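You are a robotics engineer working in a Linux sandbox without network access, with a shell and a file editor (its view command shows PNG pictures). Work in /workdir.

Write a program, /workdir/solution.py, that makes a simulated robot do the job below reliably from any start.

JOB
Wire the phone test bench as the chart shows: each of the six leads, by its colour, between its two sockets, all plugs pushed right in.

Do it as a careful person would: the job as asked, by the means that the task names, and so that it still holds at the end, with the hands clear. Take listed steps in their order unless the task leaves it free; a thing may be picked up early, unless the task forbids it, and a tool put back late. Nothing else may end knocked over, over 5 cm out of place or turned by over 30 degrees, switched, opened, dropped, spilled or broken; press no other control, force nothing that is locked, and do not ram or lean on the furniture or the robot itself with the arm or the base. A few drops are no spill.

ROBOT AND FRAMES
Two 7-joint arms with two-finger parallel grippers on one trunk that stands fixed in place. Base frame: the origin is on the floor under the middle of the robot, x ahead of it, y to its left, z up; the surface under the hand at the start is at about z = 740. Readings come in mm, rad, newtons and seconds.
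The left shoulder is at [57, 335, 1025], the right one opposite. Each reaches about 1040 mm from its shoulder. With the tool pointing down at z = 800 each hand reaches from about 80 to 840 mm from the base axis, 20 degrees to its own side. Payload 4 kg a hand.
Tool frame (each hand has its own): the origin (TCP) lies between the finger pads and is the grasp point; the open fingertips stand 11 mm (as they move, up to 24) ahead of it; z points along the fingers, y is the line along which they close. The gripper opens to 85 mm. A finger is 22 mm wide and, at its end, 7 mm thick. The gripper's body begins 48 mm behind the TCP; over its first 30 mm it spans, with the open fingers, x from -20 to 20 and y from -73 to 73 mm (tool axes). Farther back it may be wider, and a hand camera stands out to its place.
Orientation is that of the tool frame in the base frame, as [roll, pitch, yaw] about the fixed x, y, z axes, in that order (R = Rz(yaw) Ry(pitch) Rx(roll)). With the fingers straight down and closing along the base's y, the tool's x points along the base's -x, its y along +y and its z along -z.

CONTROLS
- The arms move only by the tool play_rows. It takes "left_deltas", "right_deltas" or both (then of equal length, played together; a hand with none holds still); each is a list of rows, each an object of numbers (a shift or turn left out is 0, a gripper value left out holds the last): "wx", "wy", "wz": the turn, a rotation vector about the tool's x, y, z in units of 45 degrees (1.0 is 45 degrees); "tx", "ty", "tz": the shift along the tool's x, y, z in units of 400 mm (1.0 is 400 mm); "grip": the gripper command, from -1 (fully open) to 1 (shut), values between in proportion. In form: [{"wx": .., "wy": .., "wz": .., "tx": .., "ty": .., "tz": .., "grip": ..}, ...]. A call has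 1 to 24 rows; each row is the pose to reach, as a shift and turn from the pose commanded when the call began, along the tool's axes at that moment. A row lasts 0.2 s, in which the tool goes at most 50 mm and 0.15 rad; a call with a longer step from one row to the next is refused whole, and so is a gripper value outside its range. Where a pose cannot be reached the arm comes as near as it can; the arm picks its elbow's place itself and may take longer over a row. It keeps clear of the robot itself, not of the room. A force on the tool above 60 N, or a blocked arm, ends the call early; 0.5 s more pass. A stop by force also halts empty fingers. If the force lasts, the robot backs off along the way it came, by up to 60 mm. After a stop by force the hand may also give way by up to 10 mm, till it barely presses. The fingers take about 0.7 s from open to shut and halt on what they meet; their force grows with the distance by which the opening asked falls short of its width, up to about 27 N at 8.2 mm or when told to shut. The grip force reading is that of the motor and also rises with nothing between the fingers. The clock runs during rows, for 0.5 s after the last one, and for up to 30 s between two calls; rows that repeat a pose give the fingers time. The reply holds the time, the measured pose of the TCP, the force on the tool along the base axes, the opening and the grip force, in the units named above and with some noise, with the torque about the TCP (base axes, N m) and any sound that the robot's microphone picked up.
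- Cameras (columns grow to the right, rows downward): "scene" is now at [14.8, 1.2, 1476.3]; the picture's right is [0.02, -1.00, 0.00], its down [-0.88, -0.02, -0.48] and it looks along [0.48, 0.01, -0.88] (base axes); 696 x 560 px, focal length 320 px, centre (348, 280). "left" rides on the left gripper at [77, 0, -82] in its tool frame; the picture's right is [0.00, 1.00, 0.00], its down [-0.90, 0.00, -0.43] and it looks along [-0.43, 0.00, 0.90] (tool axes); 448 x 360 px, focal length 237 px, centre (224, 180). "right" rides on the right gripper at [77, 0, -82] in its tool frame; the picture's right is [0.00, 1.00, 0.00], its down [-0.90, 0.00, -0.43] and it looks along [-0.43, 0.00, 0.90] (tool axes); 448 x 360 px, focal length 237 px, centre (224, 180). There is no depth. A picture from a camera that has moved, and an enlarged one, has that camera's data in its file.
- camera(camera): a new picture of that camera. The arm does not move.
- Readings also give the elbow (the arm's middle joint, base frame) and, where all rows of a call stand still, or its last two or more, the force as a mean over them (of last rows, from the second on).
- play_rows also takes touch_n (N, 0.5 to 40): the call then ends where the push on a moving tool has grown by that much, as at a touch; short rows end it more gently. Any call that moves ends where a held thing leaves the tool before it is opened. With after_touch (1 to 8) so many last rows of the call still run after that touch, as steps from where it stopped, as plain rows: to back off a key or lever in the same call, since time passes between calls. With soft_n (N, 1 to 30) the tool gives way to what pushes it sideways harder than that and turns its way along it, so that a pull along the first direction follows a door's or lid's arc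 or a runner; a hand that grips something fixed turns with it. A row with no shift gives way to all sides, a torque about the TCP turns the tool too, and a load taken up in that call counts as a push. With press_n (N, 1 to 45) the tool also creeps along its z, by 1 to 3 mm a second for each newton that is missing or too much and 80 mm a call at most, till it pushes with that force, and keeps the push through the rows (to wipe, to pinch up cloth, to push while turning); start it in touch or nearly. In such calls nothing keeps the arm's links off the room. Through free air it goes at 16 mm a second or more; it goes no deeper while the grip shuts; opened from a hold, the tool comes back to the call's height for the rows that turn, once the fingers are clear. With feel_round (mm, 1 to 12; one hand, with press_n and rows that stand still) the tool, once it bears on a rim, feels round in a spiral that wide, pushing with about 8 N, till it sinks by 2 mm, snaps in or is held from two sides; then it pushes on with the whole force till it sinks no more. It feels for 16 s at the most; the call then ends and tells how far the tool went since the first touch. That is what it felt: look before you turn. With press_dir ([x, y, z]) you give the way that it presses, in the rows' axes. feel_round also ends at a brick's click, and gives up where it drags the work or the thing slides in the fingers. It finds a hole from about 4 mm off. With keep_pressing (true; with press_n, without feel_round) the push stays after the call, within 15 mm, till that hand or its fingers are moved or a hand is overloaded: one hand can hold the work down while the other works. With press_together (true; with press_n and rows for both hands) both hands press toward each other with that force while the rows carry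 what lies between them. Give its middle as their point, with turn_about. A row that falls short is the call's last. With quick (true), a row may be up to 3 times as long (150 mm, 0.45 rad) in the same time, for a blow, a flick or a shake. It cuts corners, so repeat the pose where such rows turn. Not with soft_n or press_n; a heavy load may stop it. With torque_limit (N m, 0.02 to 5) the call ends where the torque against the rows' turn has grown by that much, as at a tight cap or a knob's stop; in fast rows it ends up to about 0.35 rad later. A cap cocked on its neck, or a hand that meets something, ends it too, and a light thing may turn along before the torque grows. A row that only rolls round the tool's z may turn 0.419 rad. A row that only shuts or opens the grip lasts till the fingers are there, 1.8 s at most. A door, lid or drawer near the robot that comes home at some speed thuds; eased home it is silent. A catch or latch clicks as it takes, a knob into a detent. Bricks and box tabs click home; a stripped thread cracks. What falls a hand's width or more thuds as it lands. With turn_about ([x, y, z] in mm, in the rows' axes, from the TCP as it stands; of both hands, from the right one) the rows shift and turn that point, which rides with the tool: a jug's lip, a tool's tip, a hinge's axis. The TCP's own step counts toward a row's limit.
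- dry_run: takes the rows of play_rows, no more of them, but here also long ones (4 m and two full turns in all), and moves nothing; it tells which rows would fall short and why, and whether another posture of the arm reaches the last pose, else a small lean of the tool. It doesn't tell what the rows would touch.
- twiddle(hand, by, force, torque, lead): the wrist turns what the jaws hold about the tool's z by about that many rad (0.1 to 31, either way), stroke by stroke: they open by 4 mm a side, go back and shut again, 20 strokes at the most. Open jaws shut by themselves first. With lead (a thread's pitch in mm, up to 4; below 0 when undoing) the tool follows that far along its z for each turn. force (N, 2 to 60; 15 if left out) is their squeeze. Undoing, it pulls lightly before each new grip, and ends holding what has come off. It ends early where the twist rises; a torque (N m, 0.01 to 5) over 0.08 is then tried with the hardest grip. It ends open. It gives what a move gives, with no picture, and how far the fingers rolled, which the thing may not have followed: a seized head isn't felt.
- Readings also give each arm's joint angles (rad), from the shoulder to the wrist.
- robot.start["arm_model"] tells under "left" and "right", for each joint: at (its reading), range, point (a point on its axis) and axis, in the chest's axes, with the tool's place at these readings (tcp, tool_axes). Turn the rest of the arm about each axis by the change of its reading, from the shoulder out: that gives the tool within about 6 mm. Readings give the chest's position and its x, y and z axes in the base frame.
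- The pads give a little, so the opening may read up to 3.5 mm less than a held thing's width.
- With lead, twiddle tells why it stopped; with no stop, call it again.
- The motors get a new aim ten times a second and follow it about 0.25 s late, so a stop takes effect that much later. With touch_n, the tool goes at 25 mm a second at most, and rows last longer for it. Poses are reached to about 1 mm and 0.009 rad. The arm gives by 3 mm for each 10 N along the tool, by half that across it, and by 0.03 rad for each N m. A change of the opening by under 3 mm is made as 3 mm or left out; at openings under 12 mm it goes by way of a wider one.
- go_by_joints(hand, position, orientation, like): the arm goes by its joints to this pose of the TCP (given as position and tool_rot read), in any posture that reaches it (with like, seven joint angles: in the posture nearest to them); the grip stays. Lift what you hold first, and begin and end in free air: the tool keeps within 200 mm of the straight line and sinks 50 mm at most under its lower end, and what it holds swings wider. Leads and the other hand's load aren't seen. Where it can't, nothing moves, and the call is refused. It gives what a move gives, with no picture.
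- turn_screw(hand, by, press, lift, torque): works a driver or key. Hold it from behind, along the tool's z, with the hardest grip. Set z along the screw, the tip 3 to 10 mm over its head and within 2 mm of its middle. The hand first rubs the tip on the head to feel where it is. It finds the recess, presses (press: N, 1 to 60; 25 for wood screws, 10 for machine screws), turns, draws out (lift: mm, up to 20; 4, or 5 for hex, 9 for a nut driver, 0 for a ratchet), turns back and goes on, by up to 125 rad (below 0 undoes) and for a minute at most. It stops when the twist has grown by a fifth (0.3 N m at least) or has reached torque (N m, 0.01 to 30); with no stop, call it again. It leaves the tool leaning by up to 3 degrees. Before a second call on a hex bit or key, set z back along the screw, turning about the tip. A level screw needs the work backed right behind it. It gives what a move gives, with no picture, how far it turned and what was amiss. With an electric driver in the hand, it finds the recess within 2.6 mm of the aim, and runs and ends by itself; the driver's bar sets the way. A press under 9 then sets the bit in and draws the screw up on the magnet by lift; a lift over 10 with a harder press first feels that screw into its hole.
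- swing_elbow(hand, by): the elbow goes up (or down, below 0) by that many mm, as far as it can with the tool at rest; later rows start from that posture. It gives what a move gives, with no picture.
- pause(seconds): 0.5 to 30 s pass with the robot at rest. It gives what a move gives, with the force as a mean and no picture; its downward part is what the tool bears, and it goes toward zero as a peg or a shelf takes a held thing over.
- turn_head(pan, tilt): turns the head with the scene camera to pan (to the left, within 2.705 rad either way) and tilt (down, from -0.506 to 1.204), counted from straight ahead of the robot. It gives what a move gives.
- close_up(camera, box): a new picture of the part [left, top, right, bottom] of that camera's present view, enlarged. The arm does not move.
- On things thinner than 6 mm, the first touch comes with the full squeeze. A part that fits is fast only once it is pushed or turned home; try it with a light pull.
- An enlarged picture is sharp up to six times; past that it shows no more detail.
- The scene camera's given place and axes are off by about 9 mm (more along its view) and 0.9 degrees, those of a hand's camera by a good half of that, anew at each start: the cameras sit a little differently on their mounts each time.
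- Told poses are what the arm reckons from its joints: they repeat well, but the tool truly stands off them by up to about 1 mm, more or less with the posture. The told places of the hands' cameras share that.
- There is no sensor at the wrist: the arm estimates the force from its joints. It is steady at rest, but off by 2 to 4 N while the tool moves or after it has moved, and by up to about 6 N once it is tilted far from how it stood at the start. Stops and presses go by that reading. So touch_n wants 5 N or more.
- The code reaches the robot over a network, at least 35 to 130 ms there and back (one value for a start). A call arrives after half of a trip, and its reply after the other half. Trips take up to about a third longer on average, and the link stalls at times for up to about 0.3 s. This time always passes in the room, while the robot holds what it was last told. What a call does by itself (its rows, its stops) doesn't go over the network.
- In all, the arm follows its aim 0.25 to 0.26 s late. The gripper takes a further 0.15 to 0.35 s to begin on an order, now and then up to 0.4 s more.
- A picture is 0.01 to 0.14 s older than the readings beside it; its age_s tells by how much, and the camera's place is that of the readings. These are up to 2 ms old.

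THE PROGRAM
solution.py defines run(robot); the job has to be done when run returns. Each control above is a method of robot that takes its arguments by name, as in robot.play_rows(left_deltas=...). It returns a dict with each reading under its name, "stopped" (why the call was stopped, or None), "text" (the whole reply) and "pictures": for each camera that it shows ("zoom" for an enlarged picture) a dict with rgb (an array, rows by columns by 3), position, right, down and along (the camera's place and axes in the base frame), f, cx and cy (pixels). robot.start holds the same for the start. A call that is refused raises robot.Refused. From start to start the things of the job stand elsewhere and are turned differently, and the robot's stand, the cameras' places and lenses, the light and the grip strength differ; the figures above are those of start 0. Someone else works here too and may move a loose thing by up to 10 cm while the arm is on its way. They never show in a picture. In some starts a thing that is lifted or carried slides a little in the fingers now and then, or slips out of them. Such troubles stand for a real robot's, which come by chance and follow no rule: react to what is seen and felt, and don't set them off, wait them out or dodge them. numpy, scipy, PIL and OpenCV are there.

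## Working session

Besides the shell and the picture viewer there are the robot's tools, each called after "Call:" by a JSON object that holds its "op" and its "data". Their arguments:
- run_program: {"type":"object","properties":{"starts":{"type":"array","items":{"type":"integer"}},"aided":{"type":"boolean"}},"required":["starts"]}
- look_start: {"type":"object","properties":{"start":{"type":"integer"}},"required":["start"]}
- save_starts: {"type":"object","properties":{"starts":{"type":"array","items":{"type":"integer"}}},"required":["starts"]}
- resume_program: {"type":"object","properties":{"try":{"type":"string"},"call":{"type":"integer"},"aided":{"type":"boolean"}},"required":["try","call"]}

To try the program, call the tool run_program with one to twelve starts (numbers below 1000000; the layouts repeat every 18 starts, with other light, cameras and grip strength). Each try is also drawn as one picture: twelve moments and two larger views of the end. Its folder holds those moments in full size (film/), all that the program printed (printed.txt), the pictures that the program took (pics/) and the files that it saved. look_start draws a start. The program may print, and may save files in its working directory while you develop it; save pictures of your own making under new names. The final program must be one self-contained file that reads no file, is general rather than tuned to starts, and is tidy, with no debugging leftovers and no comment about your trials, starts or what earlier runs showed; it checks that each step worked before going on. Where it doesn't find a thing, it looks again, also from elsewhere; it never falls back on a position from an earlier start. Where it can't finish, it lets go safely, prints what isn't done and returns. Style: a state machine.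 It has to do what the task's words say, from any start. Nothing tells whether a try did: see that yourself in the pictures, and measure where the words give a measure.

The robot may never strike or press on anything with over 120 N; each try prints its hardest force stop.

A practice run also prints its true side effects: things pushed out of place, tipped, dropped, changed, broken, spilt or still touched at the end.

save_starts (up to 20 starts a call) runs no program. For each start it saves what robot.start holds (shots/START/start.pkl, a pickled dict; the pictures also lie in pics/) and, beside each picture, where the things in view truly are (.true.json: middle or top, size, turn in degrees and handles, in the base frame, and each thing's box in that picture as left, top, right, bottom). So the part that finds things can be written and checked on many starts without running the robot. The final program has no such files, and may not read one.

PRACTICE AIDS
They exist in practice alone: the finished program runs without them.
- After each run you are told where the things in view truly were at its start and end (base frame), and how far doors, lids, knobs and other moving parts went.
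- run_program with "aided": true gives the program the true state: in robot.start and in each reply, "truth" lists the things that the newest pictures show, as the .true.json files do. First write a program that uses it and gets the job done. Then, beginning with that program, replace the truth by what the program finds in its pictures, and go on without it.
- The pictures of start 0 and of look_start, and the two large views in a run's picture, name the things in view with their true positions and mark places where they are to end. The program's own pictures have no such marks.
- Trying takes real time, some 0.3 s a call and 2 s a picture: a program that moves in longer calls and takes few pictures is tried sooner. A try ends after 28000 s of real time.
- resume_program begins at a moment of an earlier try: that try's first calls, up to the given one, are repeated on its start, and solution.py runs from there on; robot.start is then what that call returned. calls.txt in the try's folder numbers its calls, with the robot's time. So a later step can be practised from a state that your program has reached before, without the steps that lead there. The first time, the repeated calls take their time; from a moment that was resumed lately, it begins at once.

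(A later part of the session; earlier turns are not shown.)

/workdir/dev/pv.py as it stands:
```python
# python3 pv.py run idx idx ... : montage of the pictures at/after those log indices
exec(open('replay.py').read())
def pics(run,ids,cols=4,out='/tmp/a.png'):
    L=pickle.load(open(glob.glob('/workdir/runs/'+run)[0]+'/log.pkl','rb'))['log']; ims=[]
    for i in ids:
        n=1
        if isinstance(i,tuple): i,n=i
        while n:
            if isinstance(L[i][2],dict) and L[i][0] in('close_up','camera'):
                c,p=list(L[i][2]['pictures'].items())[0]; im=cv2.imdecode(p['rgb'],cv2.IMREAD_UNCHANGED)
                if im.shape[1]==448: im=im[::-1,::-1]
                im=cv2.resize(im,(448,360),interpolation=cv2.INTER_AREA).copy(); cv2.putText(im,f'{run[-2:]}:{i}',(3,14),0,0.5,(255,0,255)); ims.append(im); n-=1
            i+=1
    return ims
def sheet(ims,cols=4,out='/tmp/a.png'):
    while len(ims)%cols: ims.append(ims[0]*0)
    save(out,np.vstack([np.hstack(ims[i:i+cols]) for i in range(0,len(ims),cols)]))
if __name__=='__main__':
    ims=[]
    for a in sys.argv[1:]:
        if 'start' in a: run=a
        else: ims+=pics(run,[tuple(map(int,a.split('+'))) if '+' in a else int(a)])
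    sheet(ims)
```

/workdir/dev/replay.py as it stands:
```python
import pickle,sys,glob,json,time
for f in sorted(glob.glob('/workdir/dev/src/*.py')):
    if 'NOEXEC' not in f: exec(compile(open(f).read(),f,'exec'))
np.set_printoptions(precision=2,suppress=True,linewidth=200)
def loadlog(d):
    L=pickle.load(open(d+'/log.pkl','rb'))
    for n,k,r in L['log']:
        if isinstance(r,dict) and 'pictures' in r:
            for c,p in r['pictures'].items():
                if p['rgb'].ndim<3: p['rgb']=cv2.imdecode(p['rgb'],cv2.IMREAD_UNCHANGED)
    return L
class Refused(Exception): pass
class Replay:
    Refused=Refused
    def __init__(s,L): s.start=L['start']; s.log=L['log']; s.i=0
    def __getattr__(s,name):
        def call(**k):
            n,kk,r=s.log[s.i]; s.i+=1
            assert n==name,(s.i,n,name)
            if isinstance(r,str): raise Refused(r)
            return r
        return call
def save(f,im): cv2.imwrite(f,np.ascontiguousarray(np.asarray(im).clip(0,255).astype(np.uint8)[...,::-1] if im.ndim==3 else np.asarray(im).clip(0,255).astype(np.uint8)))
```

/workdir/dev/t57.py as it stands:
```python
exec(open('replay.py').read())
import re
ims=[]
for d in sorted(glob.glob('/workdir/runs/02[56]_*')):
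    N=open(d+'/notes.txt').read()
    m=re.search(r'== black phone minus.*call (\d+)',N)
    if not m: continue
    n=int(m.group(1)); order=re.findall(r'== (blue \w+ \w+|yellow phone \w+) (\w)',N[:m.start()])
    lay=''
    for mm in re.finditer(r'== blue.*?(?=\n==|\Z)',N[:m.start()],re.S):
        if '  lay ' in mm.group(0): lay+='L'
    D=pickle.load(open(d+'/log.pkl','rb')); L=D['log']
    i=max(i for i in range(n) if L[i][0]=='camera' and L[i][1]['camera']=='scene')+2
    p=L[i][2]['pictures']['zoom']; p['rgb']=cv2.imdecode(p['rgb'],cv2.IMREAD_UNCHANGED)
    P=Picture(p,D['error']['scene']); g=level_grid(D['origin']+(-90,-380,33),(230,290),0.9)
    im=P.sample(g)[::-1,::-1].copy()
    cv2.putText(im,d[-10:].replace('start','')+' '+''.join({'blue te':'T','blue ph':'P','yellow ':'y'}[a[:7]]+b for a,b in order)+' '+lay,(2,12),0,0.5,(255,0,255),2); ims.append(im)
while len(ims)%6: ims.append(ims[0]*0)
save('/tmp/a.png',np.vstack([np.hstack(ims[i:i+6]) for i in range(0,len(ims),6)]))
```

```bash
cd /workdir/dev; sed -i "s/02\[56\]_\*/'+sys.argv[1]+'_*/" t57.py; python3 t57.py 027; grep -c '  arch' ../runs/027_*/notes.txt | tr '\n' ' '; grep -h '  arch' ../runs/027_*/notes.txt | sort | uniq -c; python3 sm.py 027 -b | cut -c1-260
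```

```text
../runs/027_start43/notes.txt:1 ../runs/027_start55/notes.txt:1 ../runs/027_start58/notes.txt:1 ../runs/027_start67/notes.txt:1 ../runs/027_start68/notes.txt:2 ../runs/027_start69/notes.txt:1 ../runs/027_start70/notes.txt:1 ../runs/027_start72/notes.txt:1 ../runs/027_start73/notes.txt:1 ../runs/027_start74/notes.txt:1 ../runs/027_start77/notes.txt:2 ../runs/027_start80/notes.txt:5      18   arch 90
# 027_start43
red met.in l45 c1.2 (-106,132,-100) @53 f0.88 LAY(-164,199;0,0) p2(-0.8) P0.3/17N
yel pho.plus r30 c4.0 (-48,-269,-90) @143 f0.96 LAY(-190,11;0,0) rim1.8 p6(1.6) P-0.1/14N
blu tes.out r45 c1.4 (-145,102,90) @344 f0.86 rim2.3 twist 9 p3(-0.7) P4.3/22N? wwwwwwww P3.9/22N? ww P0.0/22N
blu pho.usb r45 c1.6 (-147,-323,-160) @413 f0.75 replanned ('right', 45, 1.6206455042419474) rim2.2 p6(2.1) tilt 1.9 4.3 4.0 P-0.0/17N
bla pho.minu r53 c1.9 (-229,-305,-110) @598 f0.65 rim2.1 p4(1.3) P6.7/17N? wwwwwwww P-0.8/17N
doubt phone usb call 661 1163.2 regrip 13.2 P-0.9/20N? !END 12 1205.8 1153 cpu 50
  seen: sup.usb -0.0/.39, tes.out 2.0/.37, pho.usb 3.0/.45, sup.usb 0.1/.37, tes.out 1.8/.41
# 027_start55
red sup.plus r45 c1.3 (-100,442,100) @51 f0.89 LAY(-164,9;0,-35) p2(-1.6) P-0.1/15N
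yel pho.plus r45 c2.3 (-88,-206,-90) @142 f0.92 LAY(-147,41;0,35) p2(0.0) P-0.3/16N
whi sup.usb r37 c1.7 (-56,-19,90) @234 f0.97 LAY(-222,320;0,70) p2(-0.9) P-0.1/15N
whi tes.in l37 c2.1 (-153,316,120) @281 HI f0.87 z7.37 replanned ('right', 61, 4.990959409448663) p2(-0.9) P-0.2/18N
blu tes.out r61 c2.5 (-128,-20,90) @330 f0.75 LAY(-204,-309;0,0) p2(0.1) P-0.4/16N
bla sup.minu l45 c1.2 (-227,398,95) @502 f0.79 LAY(-188,-258;20,-70) p2(-2.4) tilt -1.8 11.4 10.8 P0.0/17N
unplug black call 555 1113.1 regrip 11.2 LAY(-147,-272;20,-70) rim1.2 p2(-0.1) P-0.1/16N
unplug black call 602 1225.3 regrip 10.8 LAY(-188,-258;20,-70) p2(-0.5) P0.1/15N
bla pho.minu r61 c2.8 (-232,-284,-120) @650 f0.61 p2(-0.4) P0.2/15N !END 12 1408.3 1493 cpu 87
  seen: sup.plu 0.0/.38, sup.usb 1.4/.34
# 027_start58
red met.in l45 c1.2 (-116,126,-105) @51 f0.86 LAY(-178,184;0,35) p2(-1.9) P0.2/15N
yel pho.plus r45 c1.9 (-80,-147,-95) @141 HI f0.89 LAY(-147,41;0,35) p2(-0.3) P-0.1/18N
yel met.out r45 c1.2 (-152,73,120) @189 HI f0.94 p2(-1.2) P4.2/21N? w P0.0/21N
whi tes.in l45 c1.7 (-109,-169,-120) @279 f0.92 pi-0.18/0.51 p3(-2.9) tilt -3.5 6.4 6.5 P-0.2/15N
blu tes.out r53 c1.9 (-126,-22,100) @330 f0.71 LAY(-171,-342;0,35) p2(0.0) P-0.2/15N
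bla pho.minu r53 c2.1 (-181,-261,-85) @465 f0.69 p2(-0.2) P1.3/22N wwwwww P0.9/23N p4(-0.6) P0.6/23N
gre ear.poin l37 c2.7 (-106,402,165) @586 f0.76 pi-0.23/0.49 p2(-1.9) P0.1/15N !END 12 1119.5 1130 cpu 46
  seen: sup.usb 0.1/.37
# 027_start67
yel met.out r45 c1.6 (-106,117,115) @97 HI f0.83 pi-0.17/0.57 p2(-0.3) P7.1/17N? wwwwww P-0.6/17N
red met.in l45 c1.2 (-95,60,-90) @154 f0.83 LAY(-178,184;0,0) p2(-1.6) P0.2/17N
whi tes.in r30 c3.3 (-122,-158,-125) @293 f0.84 z7.44 pi-0.13/0.38 !the fingers stand 17.6 mm apart on a plug of 16.0 mm 304
whi tes.in r30 c3.9 (-124,-156,-130) @311 f0.85 pi-0.12/0.49 !the fingers stand 18.4 mm apart on a plug of 16.0 mm 321
unplug white call 329 592.6 regrip 15.8 LAY(-238,-43;0,0) rim1.2 p2(-0.9) P-0.5/19N
whi tes.in l30 c3.2 (-201,-71,-160) @371 f0.93 replanned ('right', 30, 2.9479638503956807) p3(-2.6) tilt -2.9 6.5 6.7 P6.4/16N? wwwwwwww P-0.1/16N
gre sup.eart l45 c1.2 (-181,64,-95) @525 HI f0.77 p2(-0.8) P1.6/19N? h-2.8/.3 wwwww P0.9/22N wwwww P0.8/22N
bla sup.minu l45 c1.5 (-183,306,85) @639 f0.7 p2(-2.6) tilt -2.2 11.0 10.6 P0.1/17N
bla pho.minu r45 c1.4 (-219,-309,-110) @683 f0.65 p2(-0.2) P-0.0/16N !END 12 1292.5 1254 cpu 59
  seen: 
# 027_start68
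red met.in l45 c1.2 (-110,70,-95) @51 f0.81 LAY(-164,199;0,35) p2(-2.0) tilt -1.1 11.2 10.5 P-0.0/17N
yel pho.plus l37 c1.8 (-51,-177,-85) @143 HI f0.95 LAY(-147,41;0,35) p2(-1.0) P-3.5/19N
whi tes.in l45 c1.4 (-38,-446,-85) @241 f0.94 h1.8/0.4 LAY(-222,98;0,-35) p2(-0.5) P-0.6/16N
whi sup.usb r45 c1.2 (-172,89,145) @292 HI f0.85 z8.16 replanned ('right', 53, 2.6882225988084247) !stop@306 !something is in the fingers' way 306
whi sup.usb r45 c1.2 (-171,91,140) @314 HI f0.85 z7.94 replanned ('right', 53, 2.6890288885606157) !stop@328 !stop@2.7 twist 9 p5(1.0) P6.4/18N? wwwwwwww P-1.8/20N
blu pho.usb l45 c4.0 (-88,-350,-115) @431 f0.84 twist 9 p9(-1.8) tilt -1.1 4.7 4.7 P3.4/20N? wwwwwwww P4.2/20N? wwwwwwww P3.7/21N? wwwwwwww P4.5/21N? !the blue plug does not snap into phone usb 545
unplug blue call 558 996.5 regrip 16.0 LAY(-204,-309;0,-70) rim1.0 p3(-2.6) tilt -2.9 6.0 5.9 P-0.3/18N
blu pho.usb l45 c1.6 (-178,-309,-155) @604 f0.85 twist 9 twist -9 p4(-1.1) P3.7/19N? wwwwwwww P-0.6/19N
bla sup.minu r45 c1.7 (-206,272,110) @804 f0.6 p2(-0.9) P-0.5/18N !END 12 1516.5 1560 cpu 73
  seen: sup.usb 0.9/.27
# 027_start69
red met.in l45 c1.2 (-100,73,-90) @50 f0.89 LAY(-164,199;0,35) p2(-2.7) tilt -2.3 11.1 10.6 P-0.1/17N
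yel pho.plus l37 c2.0 (-62,-137,-95) @139 f0.91 LAY(-190,11;0,35) p2(-2.3) tilt -1.7 11.3 11.1 P0.1/18N
yel met.out r45 c1.2 (-205,41,135) @190 f0.92 h1.8/.3 p2(-2.0) tilt -1.2 11.3 10.5 P0.1/17N
whi tes.in l45 c1.4 (-179,-406,-90) @234 f0.95 p3(-3.0) tilt -3.6 6.1 5.9 P3.9/19N?
blu tes.out r45 c1.4 (-129,-46,95) @323 f0.78 h2.5/. LAY(-171,-342;0,-35) p2(-0.9) P-0.6/17N
bla sup.minu l53 c2.1 (-227,263,110) @543 f0.68 p2(-1.4) P0.0/18N !END 12 1031.3 1050 cpu 46
  seen: sup.usb -0.4/.37
# 027_start70
red met.in l45 c1.3 (-143,75,-105) @51 f0.83 LAY(-178,184;0,0) p2(-0.6) P-0.0/17N
blu tes.out r45 c1.6 (-128,-51,105) @319 f0.81 LAY(-171,-342;0,-35) p2(-0.4) P-0.3/16N
bla pho.minu r45 c2.2 (-220,-311,-110) @537 f0.65 p2(0.1) P0.1/18N !END 12 1009.4 1025 cpu 49
  seen: 
# 027_start72
red sup.plus l45 c2.3 (-58,395,70) @51 f0.79 LAY(-200,57;0,35) p2(-0.7) P-0.1/16N
yel pho.plus l45 c1.2 (-80,-133,-95) @138 f0.85 LAY(-190,11;20,-70) p2(-1.0) P-0.3/18N
yel met.out r45 c1.3 (-151,-0,160) @189 HI f0.86 !stop@199 !something is in the fingers' way 199
unplug blue call 386 691.3 regrip 16.0 h1.8/.4 h-1.8/0.4 LAY(-204,-309;0,-35) p2(-0.3) P-0.3/15N
bla pho.minu l45 c1.4 (-214,-308,-90) @560 f0.72 !stop@572 !stop@left !stop@left
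bla sup.minu r45 c1.4 (-200,348,90) @580 f0.77 !stop@592 !stop@right !stop@right
bla pho.minu l45 c1.7 (-217,-301,-95) @643 f0.71 p2(-0.4) P-0.0/15N !END 12 1269.5 1278 cpu 78
  seen: sup.usb 1.0/.33, tes.in 1.9/.9
# 027_start73
red sup.plus r45 c1.2 (-100,442,100) @51 f0.87 LAY(-164,9;0,-35) p2(-0.3) P-0.1/15N
yel pho.plus r45 c2.4 (-90,-206,-95) @142 f0.92 LAY(-147,41;0,35) rim1.1 p2(-0.1) P0.1/16N
whi sup.usb r37 c1.7 (-56,-19,90) @233 f0.92 h2.0/.9 LAY(-238,299;0,70) p2(0.1) P3.9/20N? ww P-0.0/20N
whi tes.in l45 c1.6 (-186,290,130) @285 HI f0.94 !the fingers stand 9.2 mm apart on a plug of 16.0 mm 296
whi tes.in l45 c1.6 (-186,288,130) @304 HI f0.86 z7.01 replanned None !the white plug lies awkwardly 313
unplug white call 317 589.2 regrip 15.9 LAY(-205,338;0,70) p2(0.0) P-0.3/16N
whi tes.in l45 c2.2 (-138,331,115) @358 f0.95 replanned ('right', 61, 4.864479317301803) p2(-1.4) P-0.2/17N
blu tes.out r61 c2.6 (-130,-20,95) @404 f0.79 LAY(-204,-309;40,-70) p2(-0.1) P-0.1/18N
bla sup.minu l45 c1.1 (-227,397,95) @578 f0.82 LAY(-188,-258;20,-70) p2(-1.5) P-0.0/17N
unplug black call 630 1252.1 regrip 10.8 LAY(-147,-272;20,-70) p2(-0.3) P0.2/15N
bla pho.minu r45 c3.0 (-185,-290,-115) @678 f0.78 rim1.6 p2(0.3) P0.0/16N !END 12 1430.2 1527 cpu 95
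  seen: sup.usb 1.2/.35
# 027_start74
red met.in l45 c1.3 (-120,52,-90) @51 f0.94 LAY(-200,151;0,0) p5(0.5) P-0.1/16N
yel met.out r37 c2.6 (-82,175,90) @151 f0.95 LAY(-169,-259;0,35) p2(-0.1) P0.0/15N
blu pho.usb r45 c1.4 (-96,-378,-95) @337 f0.79 h2.2/1.2 LAY(-171,-113;0,70) p2(-0.5) P0.3/16N
unplug green call 482 851.7 regrip 10.9 LAY(-186,347;0,0) p2(-0.1) P-0.1/16N
gre ear.poin l30 c3.0 (-143,370,160) @524 f0.89 p2(-0.7) P5.5/19N? wwwwww P-0.3/19N
bla pho.minu r45 c1.5 (-207,-240,-85) @624 f0.73 h2.8/2.6 p2(-1.6) P4.0/19N? www P0.0/19N !END 12 1210.0 1168 cpu 54
  seen: sup.usb 0.2/.39
# 027_start77
tug blue right [ -61.73 -300.87   24.3 ] -97 call 228 387.1 pinched 2.8
blu tes.out r53 c2.6 (-52,-12,60) @241 f0.89 LAY(-204,-309;0,-70) rim1.1 p2(0.2) P-0.5/17N
unplug blue call 288 526.1 regrip 16.0 LAY(-219,-291;0,-70) p2(0.2) P-0.4/16N
blu pho.usb r61 c3.0 (-209,-312,-150) @330 HI f0.68 z9.28 pi0.07/0.23 replanned None !the blue plug lies awkwardly 339
unplug blue call 343 637.2 regrip 16.0 LAY(-219,-291;0,-70) p2(-1.1) P-0.3/16N
blu pho.usb r61 c3.0 (-217,-315,-150) @385 HI f0.62 z9.86 replanned None !the blue plug lies awkwardly 394
unplug blue call 398 758.4 regrip 16.0
blu pho.usb r61 c3.1 (-220,-321,-140) @423 HI f0.55 pi-0.07/0.54 !the fingers stand 12.8 mm apart on a plug of 8.9 mm 434
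blu pho.usb r61 c3.1 (-218,-326,-130) @442 f0.76 z10.1 LAY(-171,-113;0,-70) p2(1.0) P0.3/17N
blu tes.out l45 c1.4 (-123,-156,-115) @487 f0.77 z8.85 replanned ('right', 45, 2.631417343945172) h9.2/1.6 s.44 rim-9.0 !the blue plug does not meet its socket 527
blu tes.out l45 c1.4 (-123,-153,-130) @540 f0.85 !the fingers stand 18.4 mm apart on a plug of 16.0 mm 551
unplug blue call 559 1074.8 regrip 13.2 h-2.0/.3 LAY(-204,-146;0,0) p2(0.4) P0.3/16N
blu tes.out l45 c1.4 (-146,-156,-140) @597 f0.91 z7.4 !the fingers stand 18.0 mm apart on a plug of 16.0 mm 608
blu tes.out l45 c1.4 (-146,-157,-140) @616 f0.85 z7.42 !the fingers stand 18.4 mm apart on a plug of 16.0 mm 627
unplug blue call 635 1213.7 regrip 12.8 h2.2/. h-2.2/.1 LAY(-171,-113;0,0) p2(-0.1) P0.3/17N
blu tes.out l30 c2.4 (-120,-130,-150) @673 f0.89 z7.16 !the fingers stand 18.0 mm apart on a plug of 16.0 mm 684
blu tes.out l30 c2.4 (-121,-131,-150) @692 f0.89 !the fingers stand 18.4 mm apart on a plug of 16.0 mm 703
unplug blue call 711 1353.7 regrip 12.8
blu pho.usb r61 c2.8 (-225,-302,160) @733 HI f0.68 pi-0.26/0.23 LAY(-204,-146;0,0) rim1.3 p4(2.0) tilt 1.7 3.7 3.6 P0.3/16N
blu tes.out l45 c1.4 (-146,-154,-140) @783 f0.91 z7.23 !the fingers stand 18.0 mm apart on a plug of 16.0 mm 794
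blu tes.out l45 c1.4 (-146,-155,-140) @802 f0.83 !the fingers stand 18.4 mm apart on a plug of 16.0 mm 813
unplug blue call 821 1551.8 regrip 13.2 h1.8/.2 h-2.0/.3 LAY(-171,-113;0,0) rim-1.4 p2(-0.6) P0.5/15N
blu tes.out l30 c2.4 (-119,-128,-150) @866 f0.9 !the fingers stand 18.0 mm apart on a plug of 16.0 mm 877
red sup.plus r45 c1.3 (-206,361,110) @885 HI f0.85 LAY(-190,40;0,70) p2(0.5) P-0.3/15N
red met.in l45 c1.2 (-159,50,-135) @931 f0.79 !stop@943 !stop@left !stop@left
red met.in l45 c1.2 (-159,43,-135) @951 f0.86 rim1.4 p4(0.5) P10.4/16N? wwwwwwww P4.6/22N? wwww P-0.5/22N
bla pho.minu r61 c2.7 (-210,-317,-110) @1145 f0.63 z8.05 rim2.5 p4(1.8) P6.6/17N? wwwwwwww P0.7/21N? w P-0.8/21N
doubt phone minus call 1218 2219.8 regrip 12.8 P0.8/20N? !PRINT Not done: blue lead in tester out !END 11 2255.4 2417 cpu 155
  seen: sup.usb 1.4/.31, ear.poi -0.2/.38, pho.min 2.8/.6, sup.usb 1.4/.3
# 027_start80
red met.in l45 c1.2 (-135,121,-100) @51 HI f0.88 LAY(-178,184;0,70) p2(-2.3) tilt -1.7 11.2 10.4 P0.0/18N
red sup.plus r45 c1.3 (-162,204,150) @99 HI f0.91 pi-0.18/0.54 p2(-2.5) tilt -2.0 11.1 10.9 P0.2/18N
yel met.out r30 c2.7 (-84,105,110) @187 f0.95 h2.0/.2 p3(-2.8) tilt -2.5 11.2 10.6 P0.1/18N
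whi sup.usb r45 c1.3 (-151,25,95) @234 f0.97 h2.5/.4 p3(-3.1) tilt -3.9 6.2 6.1 P-0.1/15N
whi tes.in l30 c3.4 (-62,-175,-110) @283 f0.9 p3(-2.7) tilt -2.9 6.5 6.5 P-0.2/16N
blu tes.out r53 c1.9 (-122,-73,105) @332 f0.9 h3.5/.7 LAY(-219,-291;0,-35) p3(-2.7) tilt -2.9 5.0 5.1 P-0.3/18N
blu pho.usb r61 c3.4 (-216,-330,-175) @381 HI f0.65 pi-0.24/0.21 h-4.5/.1 p2(0.2) P3.3/20N? wwwwwwww P3.0/22N? wwwwwwww P2.9/25N wwwwwwww P2.8/25N p4(-0.4) P3.4/25N? wwwwwwww P3.5/26N? wwwwwwww P3.9/28N wwwwwwww P3.5/28N p6(-0.3) P3.3/28N? wwwwwwww P3.8/28N? w
blu pho.usb r61 c3.7 (-205,-323,-175) @605 HI f0.64 pi-0.29/0.08 h-4.2/1.6 p4(1.5) P4.2/22N? wwwwwwww P3.1/22N? wwwwwwww P3.8/27N? wwwwwwww P3.0/33N? !the blue plug does not snap into phone usb 696
unplug blue call 709 1142.9 regrip 16.0 LAY(-219,-291;0,-35) rim1.2 p2(0.1) P-0.3/15N
blu pho.usb r61 c3.8 (-199,-309,180) @750 HI f0.7 pi-0.27/0.21 p3(-2.1) tilt -2.0 4.2 4.1 P0.5/18N
gre sup.eart l61 c3.1 (-179,112,-85) @797 f0.91 rim-1.0 p2(-2.9) tilt -2.7 11.2 10.5 P-0.1/15N
bla sup.minu r45 c1.3 (-144,280,90) @882 f0.71 h2.5/.1 p2(-2.1) tilt -1.3 11.4 10.9 P0.4/15N
bla pho.minu l45 c1.7 (-195,-323,-110) @927 f0.72 p3(-3.4) tilt -3.6 11.4 11.1 P0.2/16N !END 12 1605.9 1718 cpu 81
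  seen: ear.poi -0.2/.36
```

View /tmp/a.png

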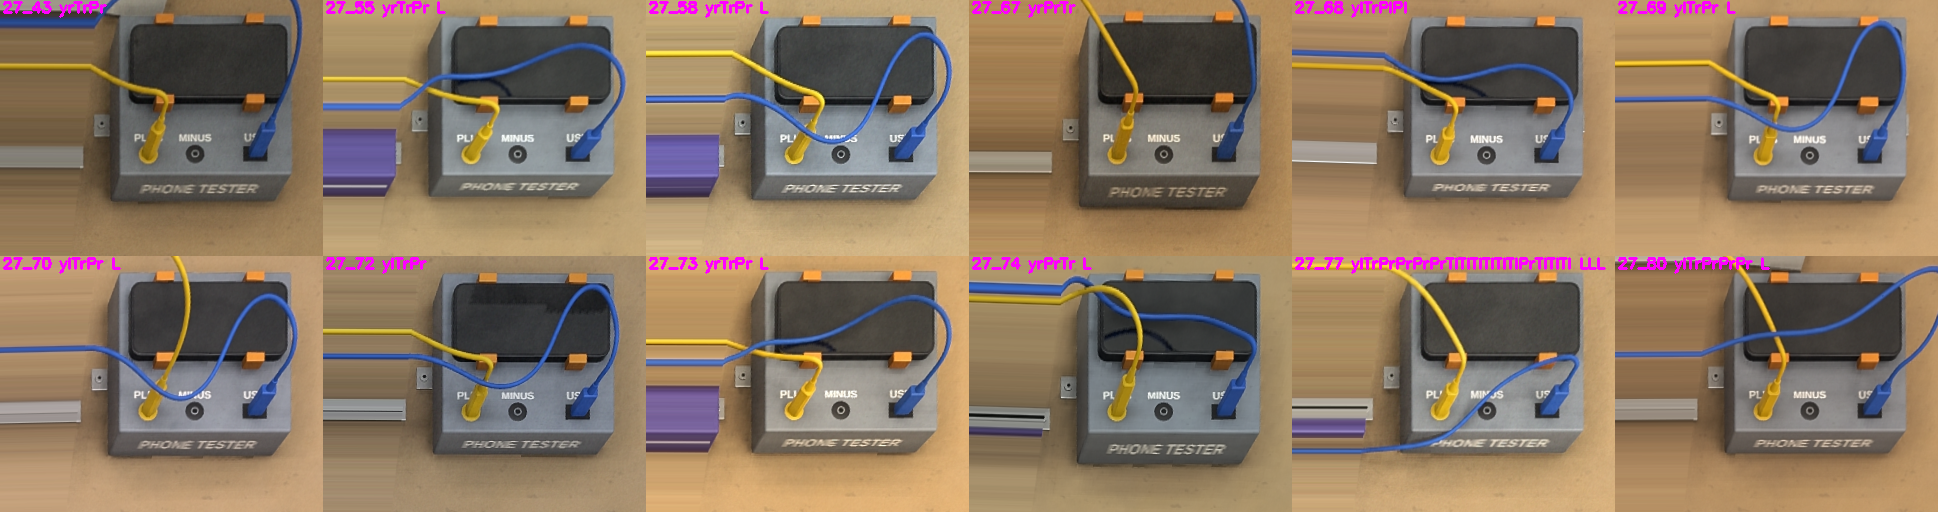

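```bash
cd /workdir/dev; python3 pv.py 027_start77 333+2 492+3 545+3 602+3 678+3 788+2; grep -A4 -E '^== blue tester out l' ../runs/027_start77/notes.txt | grep -E '==|fine|grip|stand ' | cut -c1-170 | head -24
```

```text
== blue tester out left 45 1.4 [-122.71 -156.13    4.45] -115 floor 0.8 call 487 939.5
  fine [-125.86 -154.45    8.85] [-0.02  0.94  0.34] 0.77 moved [-3.15  1.69  4.4 ] flat 8.21633422416221 0.75
  grip 45 2.6 9.2 [ 0.34 -0.73 -0.  ] 0.86 None [ 5.52 -0.   33.21]
== blue tester out left 45 1.4 [-122.55 -153.31    4.45] -130 floor 0.8 call 540 1045.8
  fine [-124.38 -153.04    6.81] [-0.    0.49  0.87] 0.85 moved [-1.82  0.28  2.36] flat 6.760782473123641 0.85
PRINT the fingers stand 18.4 mm apart on a plug of 16.0 mm
TROUBLE the fingers stand 18.4 mm apart on a plug of 16.0 mm 551
== blue tester out left 45 1.4 [-146.2  -155.73    4.45] -140 floor 0.8 call 597 1153.8
  fine [-149.15 -155.63    7.4 ] [-0.01  0.48  0.88] 0.91 moved [-2.96  0.1   2.95] flat 7.372448182947778 0.89
PRINT the fingers stand 18.0 mm apart on a plug of 16.0 mm
TROUBLE the fingers stand 18.0 mm apart on a plug of 16.0 mm 608
== blue tester out left 45 1.4 [-146.2  -156.73    4.45] -140 floor 0.8 call 616 1184.5
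  fine [-148.2  -156.49    7.42] [-0.03  0.52  0.85] 0.85 moved [-2.    0.24  2.97] flat 7.004317419095628 0.69
PRINT the fingers stand 18.4 mm apart on a plug of 16.0 mm
TROUBLE the fingers stand 18.4 mm apart on a plug of 16.0 mm 627
== blue tester out left 30 2.4 [-120.43 -129.83    4.45] -150 floor 0.8 call 673 1293.3
  fine [-123.71 -129.5     7.16] [-0.    0.48  0.88] 0.89 moved [-3.27  0.33  2.71] flat 6.853094019728815 0.89
PRINT the fingers stand 18.0 mm apart on a plug of 16.0 mm
TROUBLE the fingers stand 18.0 mm apart on a plug of 16.0 mm 684
== blue tester out left 30 2.4 [-121.43 -130.83    4.45] -150 floor 0.8 call 692 1323.5
  fine [-123.61 -130.21    6.92] [-0.    0.49  0.87] 0.89 moved [-2.18  0.62  2.47] flat 6.8775328697448685 0.89
PRINT the fingers stand 18.4 mm apart on a plug of 16.0 mm
TROUBLE the fingers stand 18.4 mm apart on a plug of 16.0 mm 703
== blue tester out left 45 1.4 [-146.2  -153.72    4.45] -140 floor 0.8 call 783 1494.4
```

View /tmp/a.png

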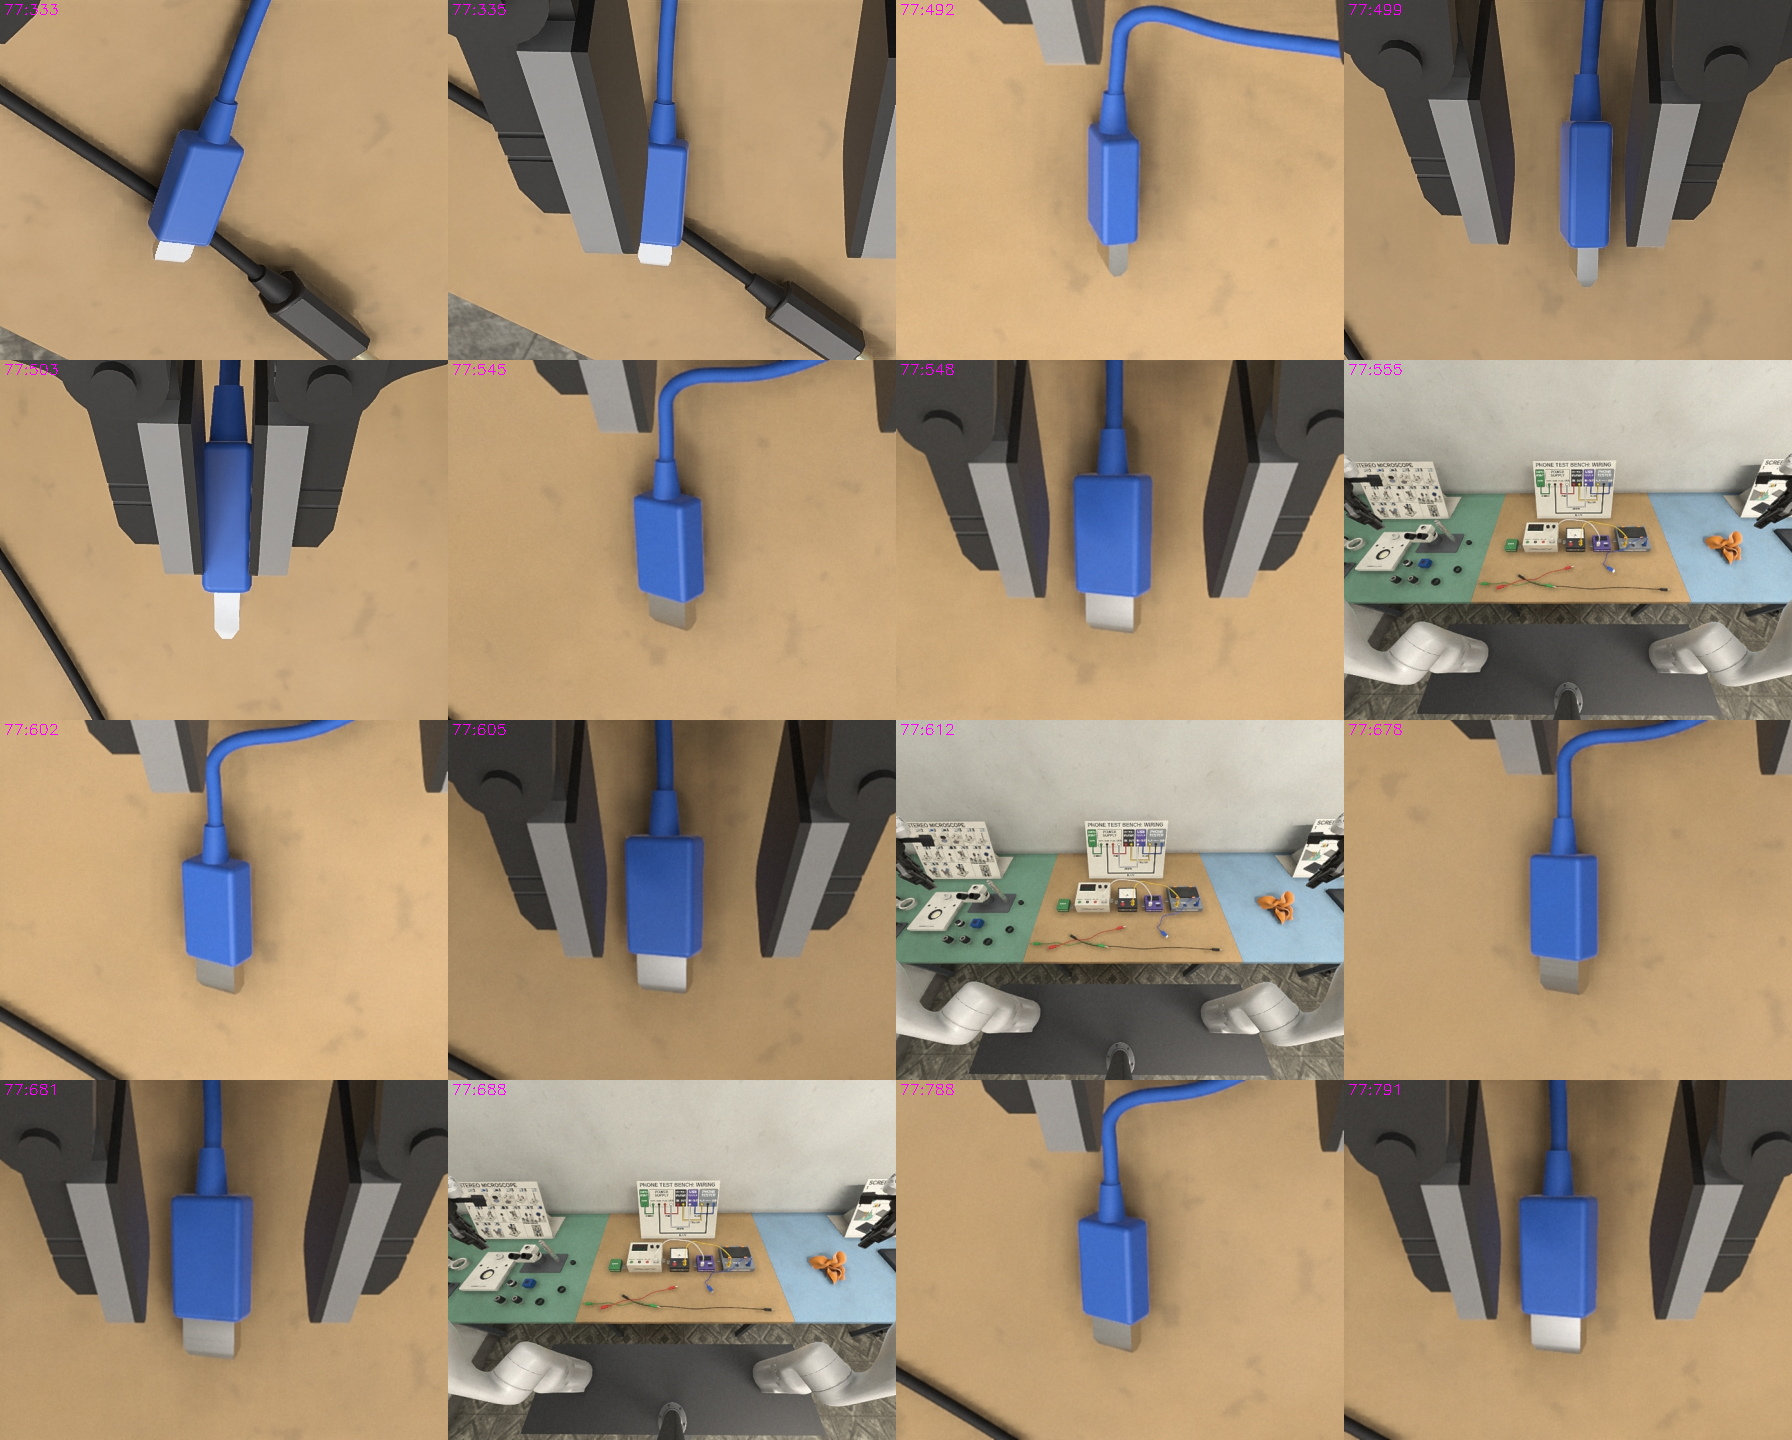

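```bash
cd /workdir/dev; python3 pv.py 027_start80 384+7 609+5 027_start77 503+4; awk '/^== blue phone usb.*call 381/{f=1} f&&!/wiggle/{print; n++} n>42{exit}' ../runs/027_start80/notes.txt | cut -c1-150
```

```text
== blue phone usb right 61 3.4 [-216.29 -329.83    4.45] -175 floor 4.4 call 381 649.3
  fine [-218.28 -328.33    6.26] [-0.24  0.15  0.96] 0.65 moved [-1.99  1.5   1.81] flat 4.5749665271679305 0.21
  grip 61 2.7 13.3 [-1.13 -0.11 -0.  ] 0.87 None [-0.69  0.   34.22]
  hold [-4.5   0.48  0.  ] -0.3 13.3 [1.3 1.1 1.8]
  arch 90
  crowd 0 1
  hold [1.   0.02 0.  ] -0.4 13.3 [2.4 3.  1.1]
  socket [ 0.36 -0.02 -0.  ] 0.93
  rim 0.22 [2.  2.9 2. ]
  poke 6.5 2.23 [-1.9  2.5 11.5]
  poke 10.0 2.51 [-1.6  2.  16.7]
  found 0 0.0 0.2
  push 0.3 [-3.92  0.07  0.11] [-2.3 -0.4  9.6] False
  push -1.2 [-3.92  0.07  0.21] [-2.9 -0.5 11.6] False
  push -2.7 [-3.85  0.1   0.15] [-3.5 -0.7 13.6] False
  push -4.2 [-3.52  0.1   0.15] [-4.5 -1.  16.7] False
  push -5.7 [-3.34  0.13  0.12] [-4.8 -1.1 19.7] False
  eased 3.3 -0.05
  hold [0. 0. 0.] -0.4 13.3 [2.4 2.8 1.2]
  push -1.0 [-2.92  0.02  0.11] [-2.5 -1.3 10.1] False
  push -2.5 [-2.92  0.09  0.11] [-2.9 -1.4 12.6] False
  push -4.0 [-2.95  0.07  0.15] [-4.  -1.7 17. ] False
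  push -5.5 [-2.95  0.07  0.15] [-5.  -2.1 21.8] False
  eased 2.93 -0.02
  hold [0.25 0.   0.  ] -0.4 12.8 [2.3 2.  2.9]
  push -1.1 [-2.95 -0.11 -0.27] [-0.8 -2.2  9.9] True
  push -2.6 [-2.95 -0.15 -0.17] [-1.2 -2.4 12.1] True
  push -4.1 [-2.87 -0.1  -0.2 ] [-2.3 -2.5 16.7] True
  push -5.6 [-2.9  -0.1  -0.25] [-2.8 -2.8 19.1] True
  push -7.1 [-2.9  -0.1  -0.25] [-3.8 -2.8 23.7] True
  push -8.6 [-2.94 -0.07 -0.2 ] [-2.3 -2.8 25.4] True
  eased 2.95 0.01
  short
  push -1.2 [-2.89  0.01 -0.62] [-2.7 -3.4 10.7] True
  push -2.7 [-2.8  -0.02 -0.64] [-3.5 -3.6 15.2] True
  push -4.2 [-2.8  -0.02 -0.64] [-3.9 -2.4 17.5] True
  push -5.7 [-2.84 -0.02 -0.6 ] [-4.8 -2.7 22. ] True
  eased 2.82 -0.02
  caught 458
  hold [ 0.   -0.14  0.  ] -0.4 12.8 [1.9 1.  2.8]
  arch 90
  crowd 0 2
  hold [0. 0. 0.] -0.4 12.8 [1.4 1.5 1.9]
```

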